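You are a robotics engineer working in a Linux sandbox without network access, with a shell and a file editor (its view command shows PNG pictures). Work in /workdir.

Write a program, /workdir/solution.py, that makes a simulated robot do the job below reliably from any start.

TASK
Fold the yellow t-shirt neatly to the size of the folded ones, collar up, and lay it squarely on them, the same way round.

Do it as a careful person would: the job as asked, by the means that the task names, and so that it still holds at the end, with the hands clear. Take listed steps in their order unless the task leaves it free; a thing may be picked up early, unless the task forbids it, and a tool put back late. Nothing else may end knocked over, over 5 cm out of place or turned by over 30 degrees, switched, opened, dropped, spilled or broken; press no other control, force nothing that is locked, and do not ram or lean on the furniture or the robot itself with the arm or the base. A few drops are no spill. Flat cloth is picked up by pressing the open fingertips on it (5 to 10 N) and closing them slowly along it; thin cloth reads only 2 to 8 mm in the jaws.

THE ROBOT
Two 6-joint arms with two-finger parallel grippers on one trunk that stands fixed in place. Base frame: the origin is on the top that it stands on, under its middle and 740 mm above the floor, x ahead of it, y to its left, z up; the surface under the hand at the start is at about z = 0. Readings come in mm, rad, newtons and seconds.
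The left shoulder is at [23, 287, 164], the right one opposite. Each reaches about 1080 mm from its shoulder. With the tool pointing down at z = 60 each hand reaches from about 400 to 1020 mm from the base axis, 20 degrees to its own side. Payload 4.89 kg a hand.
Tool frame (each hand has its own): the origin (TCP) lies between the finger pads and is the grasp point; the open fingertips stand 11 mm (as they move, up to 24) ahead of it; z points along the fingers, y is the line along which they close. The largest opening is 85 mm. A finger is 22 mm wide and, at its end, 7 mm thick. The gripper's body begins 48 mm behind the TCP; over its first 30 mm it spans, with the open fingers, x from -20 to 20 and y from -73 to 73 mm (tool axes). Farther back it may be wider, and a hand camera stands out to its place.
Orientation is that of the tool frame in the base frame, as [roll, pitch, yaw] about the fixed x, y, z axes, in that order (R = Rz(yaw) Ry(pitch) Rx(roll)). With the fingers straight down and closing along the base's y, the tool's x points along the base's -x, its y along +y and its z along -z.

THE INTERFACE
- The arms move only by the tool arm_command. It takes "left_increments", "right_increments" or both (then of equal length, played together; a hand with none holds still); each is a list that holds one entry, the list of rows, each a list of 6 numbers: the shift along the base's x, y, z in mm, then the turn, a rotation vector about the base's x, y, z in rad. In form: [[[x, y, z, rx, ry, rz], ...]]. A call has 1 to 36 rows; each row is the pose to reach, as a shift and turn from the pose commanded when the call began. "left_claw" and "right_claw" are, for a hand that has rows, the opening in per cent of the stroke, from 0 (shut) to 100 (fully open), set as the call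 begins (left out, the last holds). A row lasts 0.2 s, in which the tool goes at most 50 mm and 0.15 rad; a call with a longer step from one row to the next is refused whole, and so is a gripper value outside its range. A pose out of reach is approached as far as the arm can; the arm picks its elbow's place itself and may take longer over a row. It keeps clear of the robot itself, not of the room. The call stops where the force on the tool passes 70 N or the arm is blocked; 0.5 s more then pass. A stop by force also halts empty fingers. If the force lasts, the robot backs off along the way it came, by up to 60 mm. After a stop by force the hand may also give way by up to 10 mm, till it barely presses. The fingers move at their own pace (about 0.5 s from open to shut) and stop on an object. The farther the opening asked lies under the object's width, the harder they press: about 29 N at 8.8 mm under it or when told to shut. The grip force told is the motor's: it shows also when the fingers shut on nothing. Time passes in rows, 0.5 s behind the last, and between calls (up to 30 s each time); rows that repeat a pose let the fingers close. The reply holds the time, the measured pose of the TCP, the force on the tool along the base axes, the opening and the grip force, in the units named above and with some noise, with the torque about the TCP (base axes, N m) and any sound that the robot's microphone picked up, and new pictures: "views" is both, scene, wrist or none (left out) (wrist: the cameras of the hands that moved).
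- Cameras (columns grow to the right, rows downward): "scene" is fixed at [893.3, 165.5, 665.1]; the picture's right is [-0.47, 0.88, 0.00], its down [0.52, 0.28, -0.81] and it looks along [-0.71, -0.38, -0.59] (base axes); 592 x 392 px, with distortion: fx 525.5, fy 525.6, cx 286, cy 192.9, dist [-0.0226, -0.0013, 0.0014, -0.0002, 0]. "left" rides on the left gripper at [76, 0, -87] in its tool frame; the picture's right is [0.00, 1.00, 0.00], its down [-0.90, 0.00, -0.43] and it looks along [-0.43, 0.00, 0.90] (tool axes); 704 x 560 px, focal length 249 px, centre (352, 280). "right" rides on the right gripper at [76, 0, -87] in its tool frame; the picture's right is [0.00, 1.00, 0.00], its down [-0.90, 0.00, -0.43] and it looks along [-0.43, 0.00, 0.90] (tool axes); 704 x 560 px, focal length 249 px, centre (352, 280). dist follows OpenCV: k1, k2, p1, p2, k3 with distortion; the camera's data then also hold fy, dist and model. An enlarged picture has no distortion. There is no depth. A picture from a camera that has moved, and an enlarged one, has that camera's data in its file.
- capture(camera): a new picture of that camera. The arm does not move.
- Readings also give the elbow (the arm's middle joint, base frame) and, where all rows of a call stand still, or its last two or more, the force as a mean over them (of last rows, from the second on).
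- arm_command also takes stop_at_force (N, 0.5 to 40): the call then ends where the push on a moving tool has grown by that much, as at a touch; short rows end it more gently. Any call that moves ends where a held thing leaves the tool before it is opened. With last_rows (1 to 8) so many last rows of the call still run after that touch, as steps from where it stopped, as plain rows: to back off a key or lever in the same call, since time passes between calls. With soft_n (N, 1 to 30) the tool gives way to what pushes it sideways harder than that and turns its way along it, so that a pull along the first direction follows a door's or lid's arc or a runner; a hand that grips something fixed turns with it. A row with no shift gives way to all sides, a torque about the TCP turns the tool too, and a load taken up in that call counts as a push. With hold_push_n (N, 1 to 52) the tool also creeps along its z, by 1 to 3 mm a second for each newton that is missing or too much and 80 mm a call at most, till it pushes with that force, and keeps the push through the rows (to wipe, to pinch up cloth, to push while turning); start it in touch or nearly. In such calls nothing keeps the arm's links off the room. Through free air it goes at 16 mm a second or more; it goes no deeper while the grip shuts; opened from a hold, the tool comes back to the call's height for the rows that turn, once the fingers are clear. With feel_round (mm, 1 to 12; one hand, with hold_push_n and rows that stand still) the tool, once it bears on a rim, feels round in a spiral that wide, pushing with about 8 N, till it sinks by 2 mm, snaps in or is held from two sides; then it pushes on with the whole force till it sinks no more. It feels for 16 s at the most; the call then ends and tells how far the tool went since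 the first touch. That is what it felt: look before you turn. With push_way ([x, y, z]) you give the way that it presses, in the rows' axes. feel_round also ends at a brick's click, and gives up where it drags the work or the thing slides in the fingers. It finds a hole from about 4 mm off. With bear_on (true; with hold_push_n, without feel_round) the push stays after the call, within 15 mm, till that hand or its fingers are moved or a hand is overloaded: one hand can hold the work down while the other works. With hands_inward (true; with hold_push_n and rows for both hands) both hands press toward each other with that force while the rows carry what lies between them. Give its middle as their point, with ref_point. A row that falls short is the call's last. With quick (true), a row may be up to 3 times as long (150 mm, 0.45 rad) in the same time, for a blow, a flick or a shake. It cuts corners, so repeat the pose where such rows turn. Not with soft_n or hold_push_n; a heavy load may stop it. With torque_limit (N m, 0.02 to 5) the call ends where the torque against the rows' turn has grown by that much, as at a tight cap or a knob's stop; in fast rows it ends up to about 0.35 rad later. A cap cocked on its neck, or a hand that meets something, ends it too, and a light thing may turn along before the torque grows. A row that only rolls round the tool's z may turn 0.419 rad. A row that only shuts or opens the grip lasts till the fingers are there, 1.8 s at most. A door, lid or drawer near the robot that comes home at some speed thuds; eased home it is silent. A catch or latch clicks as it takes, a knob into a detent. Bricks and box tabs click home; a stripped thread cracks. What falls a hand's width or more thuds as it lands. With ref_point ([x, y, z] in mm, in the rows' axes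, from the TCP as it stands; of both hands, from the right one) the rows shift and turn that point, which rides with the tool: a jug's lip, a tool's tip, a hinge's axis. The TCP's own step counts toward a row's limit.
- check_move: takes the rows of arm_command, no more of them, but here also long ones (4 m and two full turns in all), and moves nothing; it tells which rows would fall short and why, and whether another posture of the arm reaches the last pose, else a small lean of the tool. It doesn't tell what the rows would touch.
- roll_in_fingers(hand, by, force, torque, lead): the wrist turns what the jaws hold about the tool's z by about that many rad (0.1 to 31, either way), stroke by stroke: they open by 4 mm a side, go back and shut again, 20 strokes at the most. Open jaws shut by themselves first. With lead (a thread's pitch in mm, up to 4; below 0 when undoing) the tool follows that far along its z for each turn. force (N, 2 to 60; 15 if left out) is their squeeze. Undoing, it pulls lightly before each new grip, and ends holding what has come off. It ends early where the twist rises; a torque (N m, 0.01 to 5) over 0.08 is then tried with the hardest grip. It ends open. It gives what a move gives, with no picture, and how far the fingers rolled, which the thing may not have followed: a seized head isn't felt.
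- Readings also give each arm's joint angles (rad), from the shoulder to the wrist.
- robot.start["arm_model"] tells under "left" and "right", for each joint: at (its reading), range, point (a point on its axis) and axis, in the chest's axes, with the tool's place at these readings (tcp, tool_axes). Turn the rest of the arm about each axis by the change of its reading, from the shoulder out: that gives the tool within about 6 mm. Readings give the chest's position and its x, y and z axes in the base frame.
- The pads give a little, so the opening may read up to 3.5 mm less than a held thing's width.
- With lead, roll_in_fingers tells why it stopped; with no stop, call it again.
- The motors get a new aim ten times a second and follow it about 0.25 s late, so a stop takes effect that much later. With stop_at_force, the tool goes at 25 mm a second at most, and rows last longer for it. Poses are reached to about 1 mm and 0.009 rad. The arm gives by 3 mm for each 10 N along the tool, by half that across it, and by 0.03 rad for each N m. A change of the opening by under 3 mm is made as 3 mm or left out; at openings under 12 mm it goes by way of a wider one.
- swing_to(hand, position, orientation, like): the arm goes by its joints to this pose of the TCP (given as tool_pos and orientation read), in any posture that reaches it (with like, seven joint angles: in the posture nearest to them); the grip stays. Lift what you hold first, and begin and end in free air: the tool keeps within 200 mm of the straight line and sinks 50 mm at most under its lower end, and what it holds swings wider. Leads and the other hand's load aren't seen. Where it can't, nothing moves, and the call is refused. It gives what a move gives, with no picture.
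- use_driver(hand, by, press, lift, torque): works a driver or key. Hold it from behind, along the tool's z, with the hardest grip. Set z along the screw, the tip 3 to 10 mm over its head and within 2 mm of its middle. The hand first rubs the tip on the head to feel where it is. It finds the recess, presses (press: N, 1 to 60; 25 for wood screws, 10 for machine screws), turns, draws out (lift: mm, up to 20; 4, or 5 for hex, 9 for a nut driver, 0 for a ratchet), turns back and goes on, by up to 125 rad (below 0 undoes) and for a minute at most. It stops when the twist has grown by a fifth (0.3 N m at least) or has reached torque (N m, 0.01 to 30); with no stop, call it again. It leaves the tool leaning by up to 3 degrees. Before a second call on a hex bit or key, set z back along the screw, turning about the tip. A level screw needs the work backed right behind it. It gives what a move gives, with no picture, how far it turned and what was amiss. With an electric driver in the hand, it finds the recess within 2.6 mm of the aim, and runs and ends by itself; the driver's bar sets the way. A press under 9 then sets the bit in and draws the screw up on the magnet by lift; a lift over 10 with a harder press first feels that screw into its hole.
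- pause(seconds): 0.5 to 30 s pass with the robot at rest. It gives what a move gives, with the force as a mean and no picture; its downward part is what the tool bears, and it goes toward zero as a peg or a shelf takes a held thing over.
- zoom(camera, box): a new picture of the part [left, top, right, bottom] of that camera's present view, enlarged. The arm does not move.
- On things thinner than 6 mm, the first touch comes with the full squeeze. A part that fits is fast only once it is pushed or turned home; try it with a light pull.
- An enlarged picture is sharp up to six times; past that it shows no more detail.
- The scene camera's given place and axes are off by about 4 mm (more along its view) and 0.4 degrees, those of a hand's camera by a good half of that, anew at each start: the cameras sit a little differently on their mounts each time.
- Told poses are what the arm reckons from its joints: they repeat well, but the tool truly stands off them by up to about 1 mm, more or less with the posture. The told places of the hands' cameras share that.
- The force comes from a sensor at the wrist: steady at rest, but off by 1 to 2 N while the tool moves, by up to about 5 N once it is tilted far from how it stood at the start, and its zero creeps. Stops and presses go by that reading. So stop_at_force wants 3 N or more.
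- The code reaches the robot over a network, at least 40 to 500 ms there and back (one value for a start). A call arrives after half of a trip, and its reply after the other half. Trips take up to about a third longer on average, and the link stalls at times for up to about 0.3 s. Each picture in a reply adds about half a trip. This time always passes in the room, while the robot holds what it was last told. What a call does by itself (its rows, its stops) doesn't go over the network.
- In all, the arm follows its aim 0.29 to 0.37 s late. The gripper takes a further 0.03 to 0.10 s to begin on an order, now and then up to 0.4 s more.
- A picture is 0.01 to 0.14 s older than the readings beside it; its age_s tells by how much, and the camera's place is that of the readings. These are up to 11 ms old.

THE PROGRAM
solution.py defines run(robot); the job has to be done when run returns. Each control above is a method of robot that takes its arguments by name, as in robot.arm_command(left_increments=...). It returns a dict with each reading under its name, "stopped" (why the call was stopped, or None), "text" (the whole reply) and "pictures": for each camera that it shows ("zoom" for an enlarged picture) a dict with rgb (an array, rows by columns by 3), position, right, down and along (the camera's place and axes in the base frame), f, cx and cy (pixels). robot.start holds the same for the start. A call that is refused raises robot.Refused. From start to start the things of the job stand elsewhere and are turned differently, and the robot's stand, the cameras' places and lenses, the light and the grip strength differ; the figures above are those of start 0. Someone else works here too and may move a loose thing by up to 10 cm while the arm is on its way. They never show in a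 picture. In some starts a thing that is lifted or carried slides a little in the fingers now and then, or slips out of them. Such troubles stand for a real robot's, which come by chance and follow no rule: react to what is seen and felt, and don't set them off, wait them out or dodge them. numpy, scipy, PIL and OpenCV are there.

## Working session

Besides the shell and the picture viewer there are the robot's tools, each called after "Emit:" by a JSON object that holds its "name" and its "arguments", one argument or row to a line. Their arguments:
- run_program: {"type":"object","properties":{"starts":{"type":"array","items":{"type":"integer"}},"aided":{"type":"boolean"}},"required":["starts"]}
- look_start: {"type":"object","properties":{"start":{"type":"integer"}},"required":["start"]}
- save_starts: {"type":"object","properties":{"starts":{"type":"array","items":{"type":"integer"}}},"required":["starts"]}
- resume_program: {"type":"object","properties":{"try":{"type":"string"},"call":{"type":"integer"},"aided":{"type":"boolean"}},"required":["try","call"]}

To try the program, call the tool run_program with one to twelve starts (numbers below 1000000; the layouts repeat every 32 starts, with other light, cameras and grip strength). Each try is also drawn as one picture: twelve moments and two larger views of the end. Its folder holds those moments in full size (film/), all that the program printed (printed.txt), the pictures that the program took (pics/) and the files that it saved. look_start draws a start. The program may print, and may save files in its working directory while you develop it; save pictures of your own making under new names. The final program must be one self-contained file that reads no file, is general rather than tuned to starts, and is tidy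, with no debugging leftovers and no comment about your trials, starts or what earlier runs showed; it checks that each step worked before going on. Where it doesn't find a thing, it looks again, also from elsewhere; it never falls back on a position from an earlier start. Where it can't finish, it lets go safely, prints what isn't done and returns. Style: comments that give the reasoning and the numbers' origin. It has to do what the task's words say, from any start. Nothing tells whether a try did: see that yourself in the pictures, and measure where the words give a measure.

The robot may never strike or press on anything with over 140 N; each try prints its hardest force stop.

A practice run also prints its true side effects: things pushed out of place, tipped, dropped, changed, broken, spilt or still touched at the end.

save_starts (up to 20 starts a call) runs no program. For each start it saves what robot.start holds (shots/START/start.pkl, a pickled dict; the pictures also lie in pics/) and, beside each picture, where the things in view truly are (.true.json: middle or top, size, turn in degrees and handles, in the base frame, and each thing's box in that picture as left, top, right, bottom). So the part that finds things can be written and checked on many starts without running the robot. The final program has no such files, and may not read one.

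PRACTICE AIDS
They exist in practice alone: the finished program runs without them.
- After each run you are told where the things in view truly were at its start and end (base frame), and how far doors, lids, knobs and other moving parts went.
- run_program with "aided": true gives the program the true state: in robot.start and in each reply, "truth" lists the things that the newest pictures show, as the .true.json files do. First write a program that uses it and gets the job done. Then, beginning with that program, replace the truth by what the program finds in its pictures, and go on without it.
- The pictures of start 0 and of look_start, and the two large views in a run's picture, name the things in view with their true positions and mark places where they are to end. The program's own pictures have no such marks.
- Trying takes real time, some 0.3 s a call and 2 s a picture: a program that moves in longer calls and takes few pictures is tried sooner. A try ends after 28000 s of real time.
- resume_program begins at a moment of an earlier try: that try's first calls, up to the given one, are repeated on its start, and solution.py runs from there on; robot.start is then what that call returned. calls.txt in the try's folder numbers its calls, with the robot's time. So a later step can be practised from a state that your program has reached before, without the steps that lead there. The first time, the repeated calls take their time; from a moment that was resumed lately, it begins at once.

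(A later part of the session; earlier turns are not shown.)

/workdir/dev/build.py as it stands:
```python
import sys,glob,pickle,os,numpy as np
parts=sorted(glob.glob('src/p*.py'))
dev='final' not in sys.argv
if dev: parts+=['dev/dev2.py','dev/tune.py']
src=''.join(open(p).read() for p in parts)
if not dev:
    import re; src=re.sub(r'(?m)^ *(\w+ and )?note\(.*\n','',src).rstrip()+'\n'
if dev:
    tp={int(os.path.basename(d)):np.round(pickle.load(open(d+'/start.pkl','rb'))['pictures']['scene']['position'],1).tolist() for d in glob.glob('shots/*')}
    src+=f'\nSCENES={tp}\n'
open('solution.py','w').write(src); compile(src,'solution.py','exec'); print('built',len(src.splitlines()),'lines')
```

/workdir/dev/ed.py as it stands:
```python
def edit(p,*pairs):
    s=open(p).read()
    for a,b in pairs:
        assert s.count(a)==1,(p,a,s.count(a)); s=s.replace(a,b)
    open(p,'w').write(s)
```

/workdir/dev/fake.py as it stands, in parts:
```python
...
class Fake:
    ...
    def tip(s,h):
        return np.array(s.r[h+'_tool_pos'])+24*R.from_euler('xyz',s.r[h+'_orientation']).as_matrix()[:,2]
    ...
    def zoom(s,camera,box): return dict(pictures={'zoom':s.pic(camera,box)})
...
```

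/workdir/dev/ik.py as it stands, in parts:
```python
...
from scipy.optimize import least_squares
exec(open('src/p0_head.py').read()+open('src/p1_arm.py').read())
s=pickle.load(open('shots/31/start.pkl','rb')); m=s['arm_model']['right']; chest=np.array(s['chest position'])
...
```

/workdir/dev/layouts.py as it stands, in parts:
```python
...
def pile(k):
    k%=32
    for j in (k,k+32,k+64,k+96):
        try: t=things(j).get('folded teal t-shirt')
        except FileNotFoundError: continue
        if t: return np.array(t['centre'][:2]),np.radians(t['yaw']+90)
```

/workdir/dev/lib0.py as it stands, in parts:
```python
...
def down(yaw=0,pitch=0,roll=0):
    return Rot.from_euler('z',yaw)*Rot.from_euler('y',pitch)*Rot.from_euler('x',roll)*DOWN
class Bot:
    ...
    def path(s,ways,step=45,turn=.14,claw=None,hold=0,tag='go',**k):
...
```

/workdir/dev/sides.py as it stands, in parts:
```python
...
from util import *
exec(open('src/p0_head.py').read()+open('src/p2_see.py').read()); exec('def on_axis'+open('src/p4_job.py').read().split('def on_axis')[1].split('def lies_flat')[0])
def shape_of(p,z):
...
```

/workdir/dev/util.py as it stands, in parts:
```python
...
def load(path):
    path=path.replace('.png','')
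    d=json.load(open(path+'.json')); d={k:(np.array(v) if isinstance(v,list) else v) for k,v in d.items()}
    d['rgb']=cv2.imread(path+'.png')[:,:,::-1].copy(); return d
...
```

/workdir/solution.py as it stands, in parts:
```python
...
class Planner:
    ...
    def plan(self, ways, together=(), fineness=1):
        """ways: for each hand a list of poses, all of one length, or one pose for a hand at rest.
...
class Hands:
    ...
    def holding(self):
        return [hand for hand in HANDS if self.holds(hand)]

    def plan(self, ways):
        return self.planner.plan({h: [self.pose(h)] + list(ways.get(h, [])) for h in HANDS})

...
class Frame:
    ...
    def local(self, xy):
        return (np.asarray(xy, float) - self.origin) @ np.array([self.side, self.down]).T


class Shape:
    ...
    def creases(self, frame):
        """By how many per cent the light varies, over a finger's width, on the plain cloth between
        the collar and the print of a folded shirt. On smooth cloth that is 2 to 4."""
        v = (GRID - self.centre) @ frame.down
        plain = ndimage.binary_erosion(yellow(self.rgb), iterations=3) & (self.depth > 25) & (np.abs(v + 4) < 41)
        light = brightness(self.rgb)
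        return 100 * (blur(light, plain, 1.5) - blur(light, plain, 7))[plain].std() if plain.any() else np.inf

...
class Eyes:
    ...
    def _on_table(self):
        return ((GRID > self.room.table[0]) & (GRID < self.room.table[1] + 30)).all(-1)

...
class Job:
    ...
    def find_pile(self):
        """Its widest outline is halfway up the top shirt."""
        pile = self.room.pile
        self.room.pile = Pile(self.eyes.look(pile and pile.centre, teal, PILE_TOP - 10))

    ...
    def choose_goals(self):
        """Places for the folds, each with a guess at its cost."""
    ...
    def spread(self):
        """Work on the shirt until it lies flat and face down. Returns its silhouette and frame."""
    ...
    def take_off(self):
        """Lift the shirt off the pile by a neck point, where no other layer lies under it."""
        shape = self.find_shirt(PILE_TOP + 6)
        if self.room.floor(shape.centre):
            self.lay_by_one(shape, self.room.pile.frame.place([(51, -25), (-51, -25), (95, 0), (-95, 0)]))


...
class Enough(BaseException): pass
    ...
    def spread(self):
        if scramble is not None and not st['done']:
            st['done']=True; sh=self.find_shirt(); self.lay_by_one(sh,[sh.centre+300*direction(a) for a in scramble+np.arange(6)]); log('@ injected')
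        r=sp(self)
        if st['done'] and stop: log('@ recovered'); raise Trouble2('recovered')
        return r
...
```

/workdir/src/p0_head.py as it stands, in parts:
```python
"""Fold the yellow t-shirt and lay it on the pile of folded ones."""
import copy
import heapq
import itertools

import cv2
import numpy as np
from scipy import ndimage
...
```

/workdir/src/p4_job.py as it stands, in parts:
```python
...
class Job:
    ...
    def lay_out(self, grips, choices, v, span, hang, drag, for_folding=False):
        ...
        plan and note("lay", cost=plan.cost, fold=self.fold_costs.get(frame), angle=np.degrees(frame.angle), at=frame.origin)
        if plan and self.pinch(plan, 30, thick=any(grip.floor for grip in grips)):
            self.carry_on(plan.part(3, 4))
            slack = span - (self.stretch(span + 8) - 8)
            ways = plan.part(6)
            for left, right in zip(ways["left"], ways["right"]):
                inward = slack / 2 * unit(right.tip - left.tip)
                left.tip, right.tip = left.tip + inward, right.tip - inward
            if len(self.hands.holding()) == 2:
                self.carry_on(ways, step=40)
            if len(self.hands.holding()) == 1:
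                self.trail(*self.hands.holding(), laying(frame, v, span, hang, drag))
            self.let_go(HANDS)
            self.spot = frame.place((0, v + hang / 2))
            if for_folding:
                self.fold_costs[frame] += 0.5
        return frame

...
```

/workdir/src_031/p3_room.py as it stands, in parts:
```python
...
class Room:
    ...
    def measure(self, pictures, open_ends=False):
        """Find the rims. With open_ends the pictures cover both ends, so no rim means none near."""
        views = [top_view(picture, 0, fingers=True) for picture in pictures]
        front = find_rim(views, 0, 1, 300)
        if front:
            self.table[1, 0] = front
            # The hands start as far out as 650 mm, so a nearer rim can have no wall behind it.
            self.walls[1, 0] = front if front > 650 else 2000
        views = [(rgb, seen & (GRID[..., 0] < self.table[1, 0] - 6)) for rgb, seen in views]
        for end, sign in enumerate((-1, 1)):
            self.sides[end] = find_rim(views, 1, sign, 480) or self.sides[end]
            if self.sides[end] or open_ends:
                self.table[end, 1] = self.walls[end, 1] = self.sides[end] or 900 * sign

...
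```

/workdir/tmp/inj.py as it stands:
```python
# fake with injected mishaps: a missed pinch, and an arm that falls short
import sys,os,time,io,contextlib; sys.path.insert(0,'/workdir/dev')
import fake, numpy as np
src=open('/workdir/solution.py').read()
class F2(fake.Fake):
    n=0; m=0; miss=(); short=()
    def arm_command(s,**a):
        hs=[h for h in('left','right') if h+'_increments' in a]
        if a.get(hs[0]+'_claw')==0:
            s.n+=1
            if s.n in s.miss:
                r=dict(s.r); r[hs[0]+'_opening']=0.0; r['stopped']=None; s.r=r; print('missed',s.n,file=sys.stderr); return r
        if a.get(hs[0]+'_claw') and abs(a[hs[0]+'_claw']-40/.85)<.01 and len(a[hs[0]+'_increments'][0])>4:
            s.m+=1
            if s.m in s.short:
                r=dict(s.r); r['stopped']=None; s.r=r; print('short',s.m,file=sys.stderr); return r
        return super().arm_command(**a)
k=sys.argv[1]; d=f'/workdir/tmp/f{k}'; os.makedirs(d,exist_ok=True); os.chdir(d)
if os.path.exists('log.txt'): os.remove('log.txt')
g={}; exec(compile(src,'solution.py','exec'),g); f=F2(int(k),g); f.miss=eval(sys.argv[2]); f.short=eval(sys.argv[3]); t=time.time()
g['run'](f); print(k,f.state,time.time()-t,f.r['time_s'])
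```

```bash
cd /workdir; export OMP_NUM_THREADS=1 OPENBLAS_NUM_THREADS=1; python3 dev/build.py final; cat > tmp/inj2.py <<'E'
# the changed branches, on the real pictures of the failed tries
import sys,glob,cv2,numpy as np,time,traceback; sys.path.insert(0,'dev')
from util import load
import fake
g={}; exec(open('solution.py').read(),g)
d='runs/031_start1023/pics/'
class F2(fake.Fake):
    lose=None
    def drop(s,now): print('  drop',{h:p.round().tolist() for h,p in now.items()},'from',{h:p.round().tolist() for h,p in s.held.items()})
    def arm_command(s,**a):
        r=super().arm_command(**a)
        if s.lose and a.get('stop_at_force')==3: r[s.lose+'_opening']=0.0
        return r
f=F2(31,g); job=g['Job'](f); job.find_pile(); job.choose_goals()
def shape(n,z=4):
    p=load(d+n+'_zoom'); rgb,seen=g['top_view'](p,z); return g['Shape'](g['largest'](g['yellow'](rgb)&seen&job.eyes._on_table()),rgb)
job.eyes.heights=lambda sh: np.zeros(len(sh.points))
print('take off'); job.find_shirt=lambda z=4: shape('137',z)
pinch=job.pinch; n=[0]
def barred(plan,*a,**k):
    n[0]+=1; print('  plan',{h:(w[plan.given[3]].tip.round().tolist(),round(np.degrees(w[plan.given[3]].yaw)),np.degrees(w[plan.given[3]].lean).round().tolist()) for h,w in plan.ways.items()},round(plan.gap))
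    if n[0]==1: raise g['Barred']('x')
    return pinch(plan,*a,**k)
job.pinch=barred; job.take_off(); job.pinch=pinch
for seq,lose in ((['223','241','258','277','287','302'],None),(['032','032'],'right'),(['032','032'],'left')):
    print(seq,lose); it=iter(seq); job.find_shirt=lambda z=4: (lambda n:(print(' ',n,shape(n).area),shape(n))[1])(next(it)); f.lose=lose
    try: job.spread()
    except StopIteration: pass
    except Exception: traceback.print_exc()
E
timeout 400 python3 tmp/inj2.py > tmp/o1.txt 2>&1 & (for k in 0 8 5 21; do python3 tmp/inj.py $k "()" "()"; done > tmp/o2.txt 2>&1); wait; cat tmp/o1.txt tmp/o2.txt
```

```text
built 1699 lines
take off
  plan {'right': ([179.0, 309.0, 50.0], 207, [-14.0, 29.0])} 9
  plan {'right': ([226.0, 222.0, 48.0], 30, [-10.0, 17.0])} 20
  drop {'right': [330.0, -270.0]} from {'right': [226.0, 222.0]}
['223', '241', '258', '277', '287', '302'] None
  223 63288.0
  drop {'left': [69.0, -126.0], 'right': [501.0, -242.0]} from {'left': [55.0, -164.0], 'right': [416.0, -357.0]}
  241 64684.0
  drop {'left': [45.0, -127.0], 'right': [453.0, -363.0]} from {'left': [62.0, -158.0], 'right': [432.0, -383.0]}
  258 63672.0
  drop {'left': [509.0, -213.0], 'right': [89.0, -213.0]} from {'left': [303.0, -66.0], 'right': [431.0, -348.0]}
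  277 49512.0
  drop {'right': [330.0, -270.0]} from {'right': [353.0, -573.0]}
  287 59880.0
  drop {'left': [32.0, -206.0], 'right': [368.0, -541.0]} from {'left': [125.0, -98.0], 'right': [422.0, -415.0]}
  302 65332.0
  drop {'left': [82.0, -154.0], 'right': [488.0, -263.0]} from {'left': [43.0, -218.0], 'right': [261.0, -465.0]}
['032', '032'] right
  032 114552.0
  drop {'left': [316.0, -218.0], 'right': [450.0, -340.0]} from {'left': [307.0, 76.0], 'right': [493.0, -146.0]}
  032 114552.0
  drop {'left': [316.0, -243.0], 'right': [450.0, -340.0]} from {'left': [307.0, 76.0], 'right': [493.0, -146.0]}
['032', '032'] left
  032 114552.0
  drop {'left': [450.0, 340.0], 'right': [316.0, -218.0]} from {'left': [307.0, 76.0], 'right': [493.0, -146.0]}
  032 114552.0
  drop {'left': [450.0, 340.0], 'right': [401.0, -379.0]} from {'left': [307.0, 76.0], 'right': [493.0, -146.0]}
0 pile 14.991071224212646 166.8
8 pile 15.928476572036743 167.6
5 pile 32.66635012626648 167.2
21 pile 78.01666212081909 160.8
```

```bash
cd /workdir; export OMP_NUM_THREADS=1 OPENBLAS_NUM_THREADS=1; cat > tmp/e.py <<'E'
import sys; sys.path.insert(0,'dev')
from ed import edit
edit('src/p3_room.py',
('''# The hands start as far out as 650 mm, so a nearer rim can have no wall behind it.''','''# The robot's hands rest as far out as 650 mm, so a nearer rim can have no wall behind it.'''))
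edit('src/p0_head.py',
('''"""Fold the yellow t-shirt and lay it on the pile of folded ones."""
''','''"""Fold the yellow t-shirt and lay it on the pile of folded ones.

The shirt is opened by hanging it from two ends, and laid out face down from its shoulders. Both
sides and then the hem are folded over to the pile's measured size, and the package is turned over
onto the pile. A picture from above after each step tells whether that step has worked.
"""
'''))
edit('src/p4_job.py',
('''            if len(self.hands.holding()) == 2:
''','''            # The cloth may leave a hand as it takes the weight or the stretch, or on the way down.
            if len(self.hands.holding()) == 2:
'''))
E
python3 tmp/e.py; python3 dev/build.py final; awk 'length>120{print FILENAME":"FNR": "$0}' solution.py; diff tmp/solution_031.py solution.py | grep '^>' | cut -c1-130 | head -90; grep -n -i "start\b\|trial\|earlier\| run " solution.py | grep '#\|"""'; python3 tmp/inj.py 1 "()" "()"; cp solution.py tmp/solution_034.py
```

```text
built 1705 lines
> """Fold the yellow t-shirt and lay it on the pile of folded ones.
> 
> The shirt is opened by hanging it from two ends, and laid out face down from its shoulders. Both
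> sides and then the hem are folded over to the pile's measured size, and the package is turned over
> onto the pile. A picture from above after each step tells whether that step has worked.
> """
> class Barred(Trouble):
>     """The empty hands could not get to a place, without having touched anything."""
> 
> 
>     def holding(self):
>         return [hand for hand in HANDS if self.holds(hand)]
> 
>                 raise Trouble(f"a move went wrong: {stopped}")
>         raise Barred(f"a move went wrong: {stopped}")
>             # The robot's hands rest as far out as 650 mm, so a nearer rim can have no wall behind it.
> TOLERANCE, STICK_OUT = 25.0, 15.0  # what the task allows, in mm
>         self.released = []  # where the hands last let go
>         self.released = [self.hands.pose(hand).tip[:2] for hand in hands]
>     def just_held(self, point):
>         return any(np.linalg.norm(point - xy) < 70 for xy in self.released)
> 
>     def trail(self, hand, stations):
>         """Lay out what is left in one hand midway between the two hands' tracks. From its own
>         track, which may run along the rim, the shirt could slide off the table."""
>         other = other_than(hand)
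>         empty, yaw = self.hands.pose(other), self.hands.pose(hand).yaw
>         self.hands.move({other: [Pose(at(empty.tip, max(empty.tip[2], 150)), empty.yaw), parked(other)]})
>         self.carry_on({hand: [Pose(at(s.frame.place((0, s.v)), s.z), yaw) for s in stations]}, step=40)
> 
>         holding = self.hands.holding()
>             # The cloth may leave a hand as it takes the weight or the stretch, or on the way down.
>             if len(self.hands.holding()) == 2:
>                 self.carry_on(ways, step=40)
>             if len(self.hands.holding()) == 1:
>                 self.trail(*self.hands.holding(), laying(frame, v, span, hang, drag))
>     def lay_by_ends(self, shape, other_ends):
>         hanging from them it falls open. It is laid out along the table, away from the pile.
>         other_ends: whether to pass over the pair that the hands have just let go."""
>             other_ends and all(map(self.just_held, tips[list(pair)])),
>         track = [at(goal.place((0, station.v)), station.z) for station in laying(goal, 0, 0, LENGTH + 20, 20)]
>         for point in points:
>             xy = spot + 12 * inward
>             floor = self.room.floor(xy)
>             grips = (Grip(xy, heading(inward) + twist, 30, floor) for twist in np.radians([90, 0, 45, -45]))
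>             ways = (grip.approach() + [Pose(p, grip.yaw) for p in [at(xy, floor + 220), *track]] for grip in grips)
>             plan = next(filter(None, (self.planner.best_plan(sharing([way])) for way in ways)), None)
>             try:
>                 taken = plan and self.pinch(plan, 26, thick=floor > 0)
>             except Barred:
>                 continue
>             if taken:
>         self.misses, last_area = 0, 0
>             no_gain, last_area = shape.area < 1.1 * last_area and not self.misses, shape.area
>             # A hold that brought no more of the shirt to light would only bring the same again.
>             tangled = stuck and shape.area < 0.75 * HEAPED
>             stuck = not tangled and self.misses < 5 and self.lay_by_ends(shape, other_ends=stuck and no_gain)
>                 tips = sorted(shape.tips(), key=lambda tip: (self.just_held(tip), -np.linalg.norm(tip - shape.centre)))
>         # new fold. So the first time that is done even for a shirt that only comes near a limit,
>         # unless it is wide already: hanging once more widens it by 10 to 30 mm.
>         doubtful = flaw_of(shape, pile, 0.78) or abs(skew_of(shape, pile)) > 13 or shape.creases(pile.frame) > 4.7
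>             width = np.ptp(pile.frame.local(shape.outline)[:, 0]) - 4
>             worth = (flaw and width < pile.width + TOLERANCE) or (doubtful and width < pile.width + 6)
>             plan = worth and self.package_plan(shape.hull(), pile.frame, pile, on_pile=True)
>         if self.room.floor(shape.centre):
>             self.lay_by_one(shape, self.room.pile.frame.place([(51, -25), (-51, -25), (95, 0), (-95, 0)]))
>     if (sides - np.median(sides, 0)).max() > share * STICK_OUT:
>                 stacked = False
55:    """Each trial yields ever more exact costs, the last with a result, or else gives up. Only the
1056:    75 mm, before a part that droops ahead of the hands reaches the table and could be run over."""
1092:        """A move that has to run to its end, with the cloth still in every hand that had it."""
1146:        track, which may run along the rim, the shirt could slide off the table."""
1493:        # Held by its fold, the hem half stands 55 mm out and would be run over. A quick move back
1 pile 22.1943998336792 164.8
```

Emit:
{"name": "run_program", "arguments": {
  "starts": [1024,1025,1026,1027,1028,1029,1030,1031,1032,1033,1034,1035]
}}

```text
start 1024: the program ran to its end; ended at 259 s after 95 calls; force stops 0; side effects: none; picture: runs/034_start1024/film.png
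truly, at the start (base frame, mm): yellow t-shirt middle [361.0, -60.0, 26.0], its own corners (two of the hem, then the upper outer ends) [[344.0, -52.0, 1.0], [374.0, -111.0, 1.0], [393.0, -149.0, 5.0], [300.0, 18.0, 1.0]], the middle of its top edge [353.0, -174.0, 1.0], 24% lying open; folded teal t-shirt middle [279.0, 293.0, 31.0], turned 122.0 degrees; folded blue t-shirt middle [274.0, 288.0, 10.0], turned 120.0 degrees
truly, at the end (base frame, mm): yellow t-shirt middle [299.0, 305.0, 55.0], its own corners (two of the hem, then the upper outer ends) [[261.0, 206.0, 49.0], [157.0, 341.0, 37.0], [249.0, 302.0, 46.0], [248.0, 318.0, 58.0]], the middle of its top edge [214.0, 242.0, 46.0], 29% lying open; folded teal t-shirt middle [279.0, 293.0, 31.0], turned 122.0 degrees; folded blue t-shirt middle [274.0, 288.0, 10.0], turned 120.0 degrees
Setback: the shirt is not the size of the others
Setback: a move went wrong: an arm fell short
Setback: a move went wrong: an arm fell short
Not done: a move went wrong: an arm fell short

start 1025: the program ran to its end; ended at 210 s after 77 calls; force stops 0; side effects: none; picture: runs/034_start1025/film.png
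truly, at the start (base frame, mm): yellow t-shirt middle [243.0, 7.0, 26.0], its own corners (two of the hem, then the upper outer ends) [[224.0, 6.0, 1.0], [279.0, -32.0, 1.0], [314.0, -55.0, 5.0], [152.0, 46.0, 1.0]], the middle of its top edge [292.0, -97.0, 1.0], 24% lying open; folded teal t-shirt middle [338.0, 373.0, 31.0], turned 104.0 degrees; folded blue t-shirt middle [328.0, 360.0, 10.0], turned 101.0 degrees
truly, at the end (base frame, mm): yellow t-shirt middle [360.0, 402.0, 55.0], its own corners (two of the hem, then the upper outer ends) [[302.0, 335.0, 47.0], [257.0, 448.0, 48.0], [316.0, 421.0, 46.0], [328.0, 331.0, 53.0]], the middle of its top edge [240.0, 393.0, 43.0], 29% lying open

start 1026: the program ran to its end; ended at 229 s after 78 calls; force stops 0; side effects: none; picture: runs/034_start1026/film.png
truly, at the start (base frame, mm): yellow t-shirt middle [324.0, 113.0, 26.0], its own corners (two of the hem, then the upper outer ends) [[308.0, 123.0, 1.0], [331.0, 60.0, 1.0], [345.0, 20.0, 5.0], [273.0, 198.0, 1.0]], the middle of its top edge [303.0, 0.0, 1.0], 24% lying open; folded teal t-shirt middle [298.0, 342.0, 31.0], turned 60.0 degrees; folded blue t-shirt middle [290.0, 339.0, 10.0], turned 57.0 degrees
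truly, at the end (base frame, mm): yellow t-shirt middle [304.0, 333.0, 54.0], its own corners (two of the hem, then the upper outer ends) [[206.0, 307.0, 47.0], [243.0, 414.0, 48.0], [310.0, 396.0, 53.0], [227.0, 279.0, 56.0]], the middle of its top edge [212.0, 417.0, 42.0], 30% lying open

start 1027: the program ran to its end; ended at 282 s after 79 calls; force stops 0; side effects: none; picture: runs/034_start1027/film.png
truly, at the start (base frame, mm): yellow t-shirt middle [269.0, 99.0, 26.0], its own corners (two of the hem, then the upper outer ends) [[254.0, 111.0, 1.0], [271.0, 46.0, 1.0], [282.0, 5.0, 5.0], [227.0, 189.0, 1.0]], the middle of its top edge [238.0, -11.0, 1.0], 24% lying open; folded teal t-shirt middle [274.0, 549.0, 31.0], turned 87.0 degrees; folded blue t-shirt middle [264.0, 549.0, 10.0], turned 85.0 degrees
truly, at the end (base frame, mm): yellow t-shirt middle [288.0, 557.0, 56.0], its own corners (two of the hem, then the upper outer ends) [[209.0, 517.0, 50.0], [196.0, 659.0, 27.0], [256.0, 599.0, 54.0], [293.0, 554.0, 47.0]], the middle of its top edge [174.0, 557.0, 43.0], 28% lying open

start 1028: the program ran to its end; ended at 291 s after 90 calls; force stops 0; side effects: none; picture: runs/034_start1028/film.png
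truly, at the start (base frame, mm): yellow t-shirt middle [236.0, -14.0, 26.0], its own corners (two of the hem, then the upper outer ends) [[217.0, -10.0, 1.0], [259.0, -62.0, 1.0], [286.0, -95.0, 5.0], [160.0, 49.0, 1.0]], the middle of its top edge [252.0, -128.0, 1.0], 24% lying open; folded teal t-shirt middle [283.0, 356.0, 31.0], turned 72.0 degrees; folded blue t-shirt middle [273.0, 354.0, 10.0], turned 69.0 degrees
truly, at the end (base frame, mm): yellow t-shirt middle [296.0, 355.0, 55.0], its own corners (two of the hem, then the upper outer ends) [[196.0, 328.0, 50.0], [206.0, 407.0, 54.0], [277.0, 397.0, 54.0], [245.0, 383.0, 63.0]], the middle of its top edge [196.0, 410.0, 46.0], 29% lying open

start 1029: the program ran to its end; ended at 227 s after 77 calls; force stops 0; side effects: none; picture: runs/034_start1029/film.png
truly, at the start (base frame, mm): yellow t-shirt middle [253.0, 236.0, 26.0], its own corners (two of the hem, then the upper outer ends) [[234.0, 238.0, 1.0], [282.0, 191.0, 1.0], [312.0, 161.0, 5.0], [170.0, 290.0, 1.0]], the middle of its top edge [282.0, 125.0, 1.0], 24% lying open; folded teal t-shirt middle [285.0, 553.0, 31.0], turned 99.0 degrees; folded blue t-shirt middle [274.0, 542.0, 10.0], turned 96.0 degrees
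truly, at the end (base frame, mm): yellow t-shirt middle [304.0, 557.0, 55.0], its own corners (two of the hem, then the upper outer ends) [[244.0, 497.0, 49.0], [205.0, 607.0, 49.0], [266.0, 513.0, 52.0], [247.0, 567.0, 54.0]], the middle of its top edge [184.0, 545.0, 43.0], 30% lying open

start 1030: the program ran to its end; ended at 263 s after 88 calls; force stops 0; side effects: none; picture: runs/034_start1030/film.png
truly, at the start (base frame, mm): yellow t-shirt middle [217.0, 48.0, 26.0], its own corners (two of the hem, then the upper outer ends) [[232.0, 36.0, 1.0], [219.0, 102.0, 1.0], [211.0, 143.0, 5.0], [255.0, -43.0, 1.0]], the middle of its top edge [256.0, 157.0, 1.0], 24% lying open; folded teal t-shirt middle [256.0, -247.0, 31.0], turned -121.0 degrees; folded blue t-shirt middle [264.0, -244.0, 10.0], turned -123.0 degrees
truly, at the end (base frame, mm): yellow t-shirt middle [236.0, -241.0, 56.0], its own corners (two of the hem, then the upper outer ends) [[338.0, -264.0, 48.0], [286.0, -343.0, 48.0], [243.0, -257.0, 49.0], [284.0, -232.0, 53.0]], the middle of its top edge [331.0, -300.0, 43.0], 26% lying open

start 1031: the program ran to its end; ended at 212 s after 85 calls; force stops 0; side effects: none; picture: runs/034_start1031/film.png
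truly, at the start (base frame, mm): yellow t-shirt middle [360.0, -27.0, 26.0], its own corners (two of the hem, then the upper outer ends) [[342.0, -25.0, 1.0], [388.0, -73.0, 1.0], [417.0, -103.0, 5.0], [279.0, 30.0, 1.0]], the middle of its top edge [386.0, -139.0, 1.0], 24% lying open; folded teal t-shirt middle [412.0, 228.0, 31.0], turned 98.0 degrees; folded blue t-shirt middle [400.0, 218.0, 10.0], turned 96.0 degrees
truly, at the end (base frame, mm): yellow t-shirt middle [420.0, 234.0, 56.0], its own corners (two of the hem, then the upper outer ends) [[354.0, 179.0, 52.0], [325.0, 264.0, 46.0], [368.0, 246.0, 55.0], [398.0, 203.0, 59.0]], the middle of its top edge [299.0, 230.0, 43.0], 27% lying open

start 1032: the program ran to its end; ended at 223 s after 78 calls; force stops 0; side effects: none; picture: runs/034_start1032/film.png
truly, at the start (base frame, mm): yellow t-shirt middle [299.0, -2.0, 26.0], its own corners (two of the hem, then the upper outer ends) [[282.0, 4.0, 1.0], [317.0, -53.0, 1.0], [339.0, -89.0, 5.0], [232.0, 70.0, 1.0]], the middle of its top edge [302.0, -117.0, 1.0], 24% lying open; folded teal t-shirt middle [287.0, 251.0, 31.0], turned 85.0 degrees; folded blue t-shirt middle [278.0, 253.0, 10.0], turned 82.0 degrees
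truly, at the end (base frame, mm): yellow t-shirt middle [293.0, 251.0, 56.0], its own corners (two of the hem, then the upper outer ends) [[199.0, 194.0, 46.0], [208.0, 284.0, 59.0], [291.0, 256.0, 46.0], [260.0, 298.0, 73.0]], the middle of its top edge [179.0, 268.0, 43.0], 28% lying open

start 1033: the program ran to its end; ended at 235 s after 88 calls; force stops 0; side effects: none; picture: runs/034_start1033/film.png
truly, at the start (base frame, mm): yellow t-shirt middle [309.0, -103.0, 26.0], its own corners (two of the hem, then the upper outer ends) [[291.0, -100.0, 1.0], [334.0, -151.0, 1.0], [361.0, -183.0, 5.0], [232.0, -42.0, 1.0]], the middle of its top edge [329.0, -217.0, 1.0], 24% lying open; folded teal t-shirt middle [276.0, 277.0, 31.0], turned 115.0 degrees; folded blue t-shirt middle [269.0, 272.0, 10.0], turned 112.0 degrees
truly, at the end (base frame, mm): yellow t-shirt middle [290.0, 284.0, 57.0], its own corners (two of the hem, then the upper outer ends) [[202.0, 216.0, 43.0], [180.0, 267.0, 53.0], [272.0, 237.0, 52.0], [291.0, 280.0, 52.0]], the middle of its top edge [189.0, 243.0, 56.0], 24% lying open

start 1034: the program ran to its end; ended at 226 s after 77 calls; force stops 0; side effects: none; picture: runs/034_start1034/film.png
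truly, at the start (base frame, mm): yellow t-shirt middle [306.0, 118.0, 26.0], its own corners (two of the hem, then the upper outer ends) [[290.0, 128.0, 1.0], [312.0, 65.0, 1.0], [327.0, 25.0, 5.0], [255.0, 203.0, 1.0]], the middle of its top edge [284.0, 5.0, 1.0], 24% lying open; folded teal t-shirt middle [323.0, 428.0, 31.0], turned 61.0 degrees; folded blue t-shirt middle [315.0, 425.0, 10.0], turned 58.0 degrees
truly, at the end (base frame, mm): yellow t-shirt middle [335.0, 425.0, 57.0], its own corners (two of the hem, then the upper outer ends) [[250.0, 424.0, 49.0], [265.0, 488.0, 50.0], [331.0, 490.0, 57.0], [311.0, 423.0, 55.0]], the middle of its top edge [240.0, 496.0, 43.0], 27% lying open

start 1035: the program ran to its end; ended at 230 s after 77 calls; force stops 0; side effects: none; picture: runs/034_start1035/film.png
truly, at the start (base frame, mm): yellow t-shirt middle [215.0, 62.0, 26.0], its own corners (two of the hem, then the upper outer ends) [[198.0, 70.0, 1.0], [227.0, 9.0, 1.0], [245.0, -29.0, 5.0], [156.0, 141.0, 1.0]], the middle of its top edge [205.0, -53.0, 1.0], 24% lying open; folded teal t-shirt middle [303.0, 441.0, 31.0], turned 98.0 degrees; folded blue t-shirt middle [292.0, 431.0, 10.0], turned 95.0 degrees
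truly, at the end (base frame, mm): yellow t-shirt middle [316.0, 446.0, 56.0], its own corners (two of the hem, then the upper outer ends) [[237.0, 401.0, 48.0], [208.0, 512.0, 55.0], [266.0, 417.0, 49.0], [301.0, 473.0, 56.0]], the middle of its top edge [206.0, 425.0, 43.0], 27% lying open
```

```bash
cd /workdir; python3 dev/fin.py 034 1024,279,293,122 1025,338,373,104 1026,298,342,60 1027,274,549,87 1028,283,356,72 1029,285,553,99 1030,256,-247,-121 1031,412,228,98 1032,287,251,85 1033,276,277,115 1034,323,428,61 1035,303,441,98; cp tmp/a.png tmp/b.png; sed -n 66,96p runs/034_start1024/calls.txt | tr '\n' ';'; python3 dev/seq.py 034 7 1024,279,293,122 1025,338,373,104 1027,274,549,87
```

```text
1024 size [218. 211.] off [-7. 24. 21.  7.] stick 17 skew 13 crease 5.3 the shirt is not the size of the others
1025 size [205. 236.] off [16. 11. 33. 18.] stick 11 skew 23 crease 2.6 the shirt does not lie squarely on the pile
1026 size [192. 238.] off [-12.  -8.  -8.   1.] stick 3 skew 4 crease 2.2 None
1027 size [203. 228.] off [ 9. -1. 23. -2.] stick 7 skew 5 crease 3.6 None
1028 size [194. 223.] off [-3.  1.  2. -4.] stick 8 skew 5 crease 5.8 None
1029 size [191. 236.] off [-3.  9. -1. 16.] stick 5 skew 3 crease 2.8 None
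1030 size [180. 216.] off [15. 18.  7.  5.] stick 5 skew 6 crease 3.3 None
1031 size [175. 232.] off [11. -5. -3. -3.] stick 6 skew 0 crease 2.3 None
1032 size [188. 224.] off [-3. -0. -4. -5.] stick 6 skew 1 crease 2.7 None
1033 size [175. 211.] off [ 9. 13. -5. -5.] stick 7 skew 4 crease 4.6 None
1034 size [181. 232.] off [ 5. -4. -3. -1.] stick 5 skew -2 crease 2.4 None
1035 size [194. 226.] off [ 6.  3. 12.  0.] stick 12 skew 4 crease 3.6 None
66 187.0 s arm_command;67 190.0 s arm_command;68 191.5 s arm_command;69 194.5 s arm_command;70 202.7 s arm_command;71 204.0 s arm_command;72 206.6 s arm_command;73 208.6 s arm_command;74 211.4 s arm_command;75 213.0 s arm_command;76 215.2 s arm_command;77 220.8 s arm_command;78 221.2 s zoom;79 222.9 s arm_command;80 223.2 s zoom;81 228.9 s arm_command;82 230.2 s arm_command;83 231.6 s arm_command;84 232.8 s arm_command;85 234.0 s arm_command;86 235.1 s arm_command;87 240.7 s arm_command;88 241.0 s zoom;89 246.9 s arm_command;90 248.1 s arm_command;91 249.4 s arm_command;92 251.2 s arm_command;93 252.3 s arm_command;94 253.5 s arm_command;95 259.1 s arm_command;1024 103 size [217. 212.] off [-8. 24. 20.  7.] stick 15 skew 13 crease 5.2 the shirt is not the size of the others
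1024 105 size [218. 212.] off [-8. 24. 21.  7.] stick 17 skew 13 crease 5.4 the shirt is not the size of the others
1024 114 size [218. 211.] off [-7. 24. 21.  7.] stick 17 skew 13 crease 5.3 the shirt is not the size of the others
1025 102 size [205. 236.] off [16. 11. 33. 18.] stick 11 skew 23 crease 2.6 the shirt does not lie squarely on the pile
1027 101 size [203. 228.] off [ 9. -1. 23. -2.] stick 7 skew 5 crease 3.6 None
```

View /workdir/tmp/b.png

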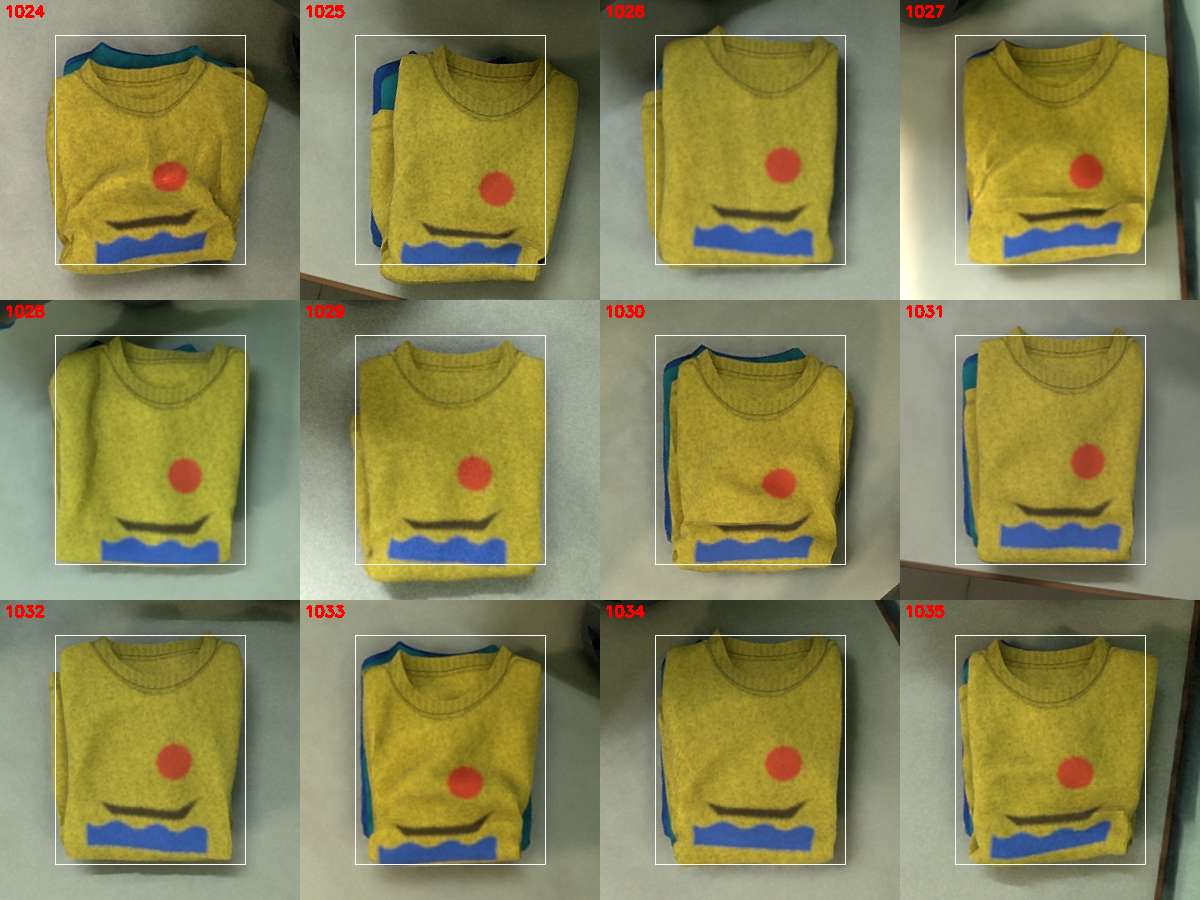

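View /workdir/tmp/a.png

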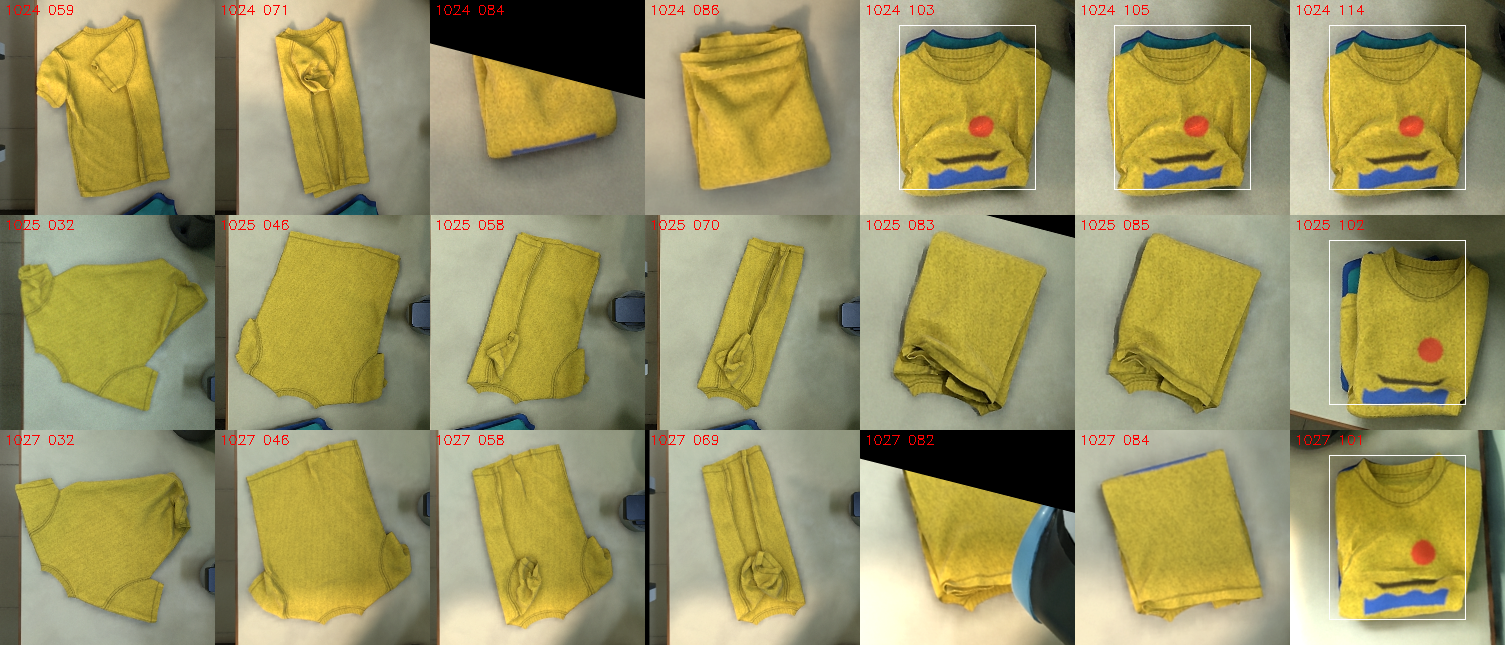

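```bash
cd /workdir; export OMP_NUM_THREADS=1 OPENBLAS_NUM_THREADS=1; cat > tmp/an.py <<'E'
import sys,glob,cv2,numpy as np; sys.path.insert(0,'dev')
from util import load
import fake
g={}; exec(open('solution.py').read(),g)
for run,k in(('034',1025),('034',1027),('034',1028),('034',1030),('034',1033),('031',1019)):
    Z=sorted(glob.glob(f'runs/{run}_start{k}/pics/*zoom.png')); out=[]
    for f in Z:
        p=load(f); rgb,seen=g['top_view'](p,32); m=g['largest'](g['teal'](rgb)&seen)
        if m.sum()*4>30000 and np.linalg.norm(g['GRID'][m].mean(0)-p['position'][:2])<110:
            P=g['Pile'](g['Shape'](m)); out.append((f[-12:-9],P.centre.round().tolist(),round(np.degrees(P.frame.angle))))
        rgb,seen=g['top_view'](p,56); m=g['largest'](g['yellow'](rgb)&seen)
        if out and m.any() and np.linalg.norm(g['GRID'][m].mean(0)-P.centre)<60:
            sh=g['Shape'](m,rgb); L=P.frame.local(sh.outline); lo,hi=L.min(0)+2,L.max(0)-2
            out.append((f[-12:-9],(hi-lo).round().tolist(),np.r_[lo+(P.width/2,0),hi-(P.width/2,P.length)].round().tolist(),'skew',round(g['skew_of'](sh,P)),'cr',round(float(sh.creases(P.frame)),1)))
    print(k,*out)
f=fake.Fake(0,g); job=g['Job'](f); job.find_pile(); job.choose_goals()
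p=load('runs/034_start1024/pics/105_zoom'); rgb,seen=g['top_view'](p,48); sh=g['Shape'](g['largest'](g['yellow'](rgb)&seen),rgb); job.find_shirt=lambda z: sh
def barred(plan,*a,**k):
    print('  plan',{h:(w[plan.given[3]].tip.round().tolist(),round(np.degrees(w[plan.given[3]].yaw)),np.degrees(w[plan.given[3]].lean).round().tolist()) for h,w in plan.ways.items()},round(plan.gap),round(plan.cost,2)); raise g['Barred']()
job.pinch=barred
try: job.take_off()
except g['Trouble']: pass
E
python3 tmp/an.py
```

```text
1025 ('006', [341.0, 370.0], 13) ('083', [349.0, 390.0], 12) ('102', [203.0, 237.0], [4.0, -2.0, 16.0, 5.0], 'skew', 16, 'cr', 2.6)
1027 ('006', [272.0, 554.0], 358) ('082', [272.0, 553.0], 358) ('101', [204.0, 225.0], [7.0, 5.0, 20.0, -2.0], 'skew', 9, 'cr', 3.6)
1028 ('006', [279.0, 350.0], 342) ('083', [278.0, 350.0], 342) ('101', [190.0, 231.0], [-1.0, -5.0, -2.0, -4.0], 'skew', 15, 'cr', 3.5) ('116', [194.0, 224.0], [4.0, 5.0, 8.0, -2.0], 'skew', 3, 'cr', 5.8)
1030 ('006', [254.0, -245.0], 148) ('093', [254.0, -247.0], 149) ('112', [181.0, 216.0], [15.0, 17.0, 5.0, 2.0], 'skew', 7, 'cr', 3.3)
1033 ('006', [277.0, 274.0], 25) ('096', [277.0, 274.0], 25) ('115', [175.0, 211.0], [12.0, 14.0, -2.0, -5.0], 'skew', 3, 'cr', 4.6)
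1019 ('006', [282.0, 335.0], 345) ('080', [284.0, 357.0], 351) ('099', [187.0, 232.0], [-1.0, -3.0, -4.0, 0.0], 'skew', 0, 'cr', 2.3)
  plan {'right': ([187.0, 288.0, 51.0], 28, [-19.0, 35.0])} 8 1.88
  plan {'right': ([243.0, 202.0, 45.0], 40, [0.0, 0.0])} 23 0.0
  plan {'left': ([170.0, 329.0, 51.0], -30, [20.0, 35.0])} 17 1.08
  plan {'right': ([262.0, 194.0, 45.0], 57, [0.0, 0.0])} 32 0.0
```

```bash
cd /workdir && cmp solution.py tmp/solution_034.py && wc -l solution.py && ls src dev && grep -n "def take_off" -A75 src/p4_job.py
```

```text
1705 solution.py
dev:
all.sh
back.py
build.py
carry.py
chk.py
col.py
dbg.py
dev2.py
devlib.py
e2.py
e3.py
e4.py
e5.py
e6.py
e7.py
e8.py
ed.py
endview.py
fake.py
fake0.py
fake5.py
feas.py
feas2.py
feas3.py
fin.py
goals.py
guard.py
hang.py
hang2.py
ik.py
kin.py
land2.py
landed.py
layouts.py
leans.py
lib0.py
m1.py
m2.py
mont.py
neck.py
neck2.py
op1.py
ov2.py
overview.py
push.py
reach.py
res.py
scenes.py
seq.py
shift.py
sides.py
slidecost.py
stage.py
stuck.py
t_collar.py
t_fit.py
t_flat.py
t_heap.py
t_heap2.py
t_pile.py
t_probe.py
t_probe2.py
t_rim.py
t_room.py
t_stereo.py
t_stereo2.py
t_stuck.py
tops.py
tr.py
tune.py
util.py
why.py
wid.py
wid2.py
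wr.py

src:
p0_head.py
p1_arm.py
p2_see.py
p3_room.py
p4_job.py
670:    def take_off(self):
671-        """Lift the shirt off the pile by a neck point, where no other layer lies under it."""
672-        shape = self.find_shirt(PILE_TOP + 6)
673-        if self.room.floor(shape.centre):
674-            self.lay_by_one(shape, self.room.pile.frame.place([(51, -25), (-51, -25), (95, 0), (-95, 0)]))
675-
676-
677-def centred(shape, frame):
678-    """The frame moved and turned so that it runs down the middle of a strip from its neck points."""
679-    top, bottom = (np.mean([shape.ends(frame, v=v + step) for step in (-10, 0, 10)]) for v in (65, 365))
680-    frame = Frame(frame.place((top - (bottom - top) * 65 / 300, 0)), frame.angle + np.arctan2(bottom - top, 300))
681-    return Frame(frame.place((0, np.mean([shape.ends(frame, u=u)[0] for u in (-51, 0, 51)]) - 6)), frame.angle)
682-
683-
684-def on_axis(shape, frame):
685-    """The frame turned so that it runs from the neck to the middle of the hem."""
686-    hem = np.mean([shape.ends(frame, v=v) for v in (320, 340, 360)])
687-    return Frame(frame.origin, frame.angle + np.arctan2(hem, 340))
688-
689-
690-def lies_flat(shape, frame):
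691-    """Flat, the shirt covers 133 000 mm2, with both shoulders and both hem corners in place."""
692-    if shape.area < 124000 or shape.ends(frame, u=0)[1] < LENGTH - 22:
693-        return False
694-    frame = on_axis(shape, frame)
695-    spots = [(side * u, v) for side in (1, -1) for u, v in ((155, 120), (120, 385))]
696-    return sample(shape.depth, frame.place(spots)).min() > 0
697-
698-
699-def skew_of(shape, pile):
700-    """How far the collar end of a shirt on the pile lies to one side of its folded end."""
701-    return shape.ends(pile.frame, v=55).mean() - shape.ends(pile.frame, v=185).mean()
702-
703-
704-def flaw_of(shape, pile, share=1.0):
705-    """What is wrong with a shirt on the pile by this share of the task's measures, or None."""
706-    local, size = pile.frame.local(shape.outline), np.array([pile.width, pile.length])
707-    # Blur and the raised rim make the silhouette 2 mm too large all round.
708-    low, high = local.min(0) + 2, local.max(0) - 2
709-    if np.abs(high - low - size).max() > share * TOLERANCE:
710-        return "the shirt is not the size of the others"
711-    # A strip 25 mm wide of the shirt below would show as 5000 mm2.
712-    edges = np.array([low, high - size]) + (pile.width / 2, 0)
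713-    if np.abs(edges).max() > share * TOLERANCE or shape.bare_area > 5000:
714-        return "the shirt does not lie squarely on the pile"
715-    sides = np.array([shape.ends(pile.frame, v=v) for v in range(55, 196, 10)]) * (-1, 1)
716-    if (sides - np.median(sides, 0)).max() > share * STICK_OUT:
717-        return "something sticks out of the folded shirt"
718-    # With so little of the shoulders beside it, the neckline is found to about 12 mm only.
719-    middle = Frame(pile.frame.place(((low[0] + high[0]) / 2, low[1])), pile.frame.angle)
720-    neck, misfit = on_neck(shape, middle)
721-    if shape.print_area < 300 or misfit > 7 or abs(middle.local(neck.origin)[0]) > 35:
722-        return "the collar does not show in the middle on top"
723-    if shape.creases(pile.frame) > 6.5:
724-        return "the folded shirt is not smooth"
725-    return None
726-
727-
728-def run(robot):
729-    job, undone, stacked = Job(robot), [], False
730-    for _ in range(3):
731-        try:
732-            if stacked:
733-                job.take_off()
734-                stacked = False
735-            flaw, stacked = job.fold_and_stack(), True
736-        except Trouble as trouble:
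737-            note("trouble", why=trouble)
738-            flaw = trouble
739-            job.put_down()
740-        if not flaw:
741-            break
742-        print("Setback:", flaw)
743-    else:
744-        undone.append(flaw)
745-    for step in (job.slide_back, job.withdraw):
```

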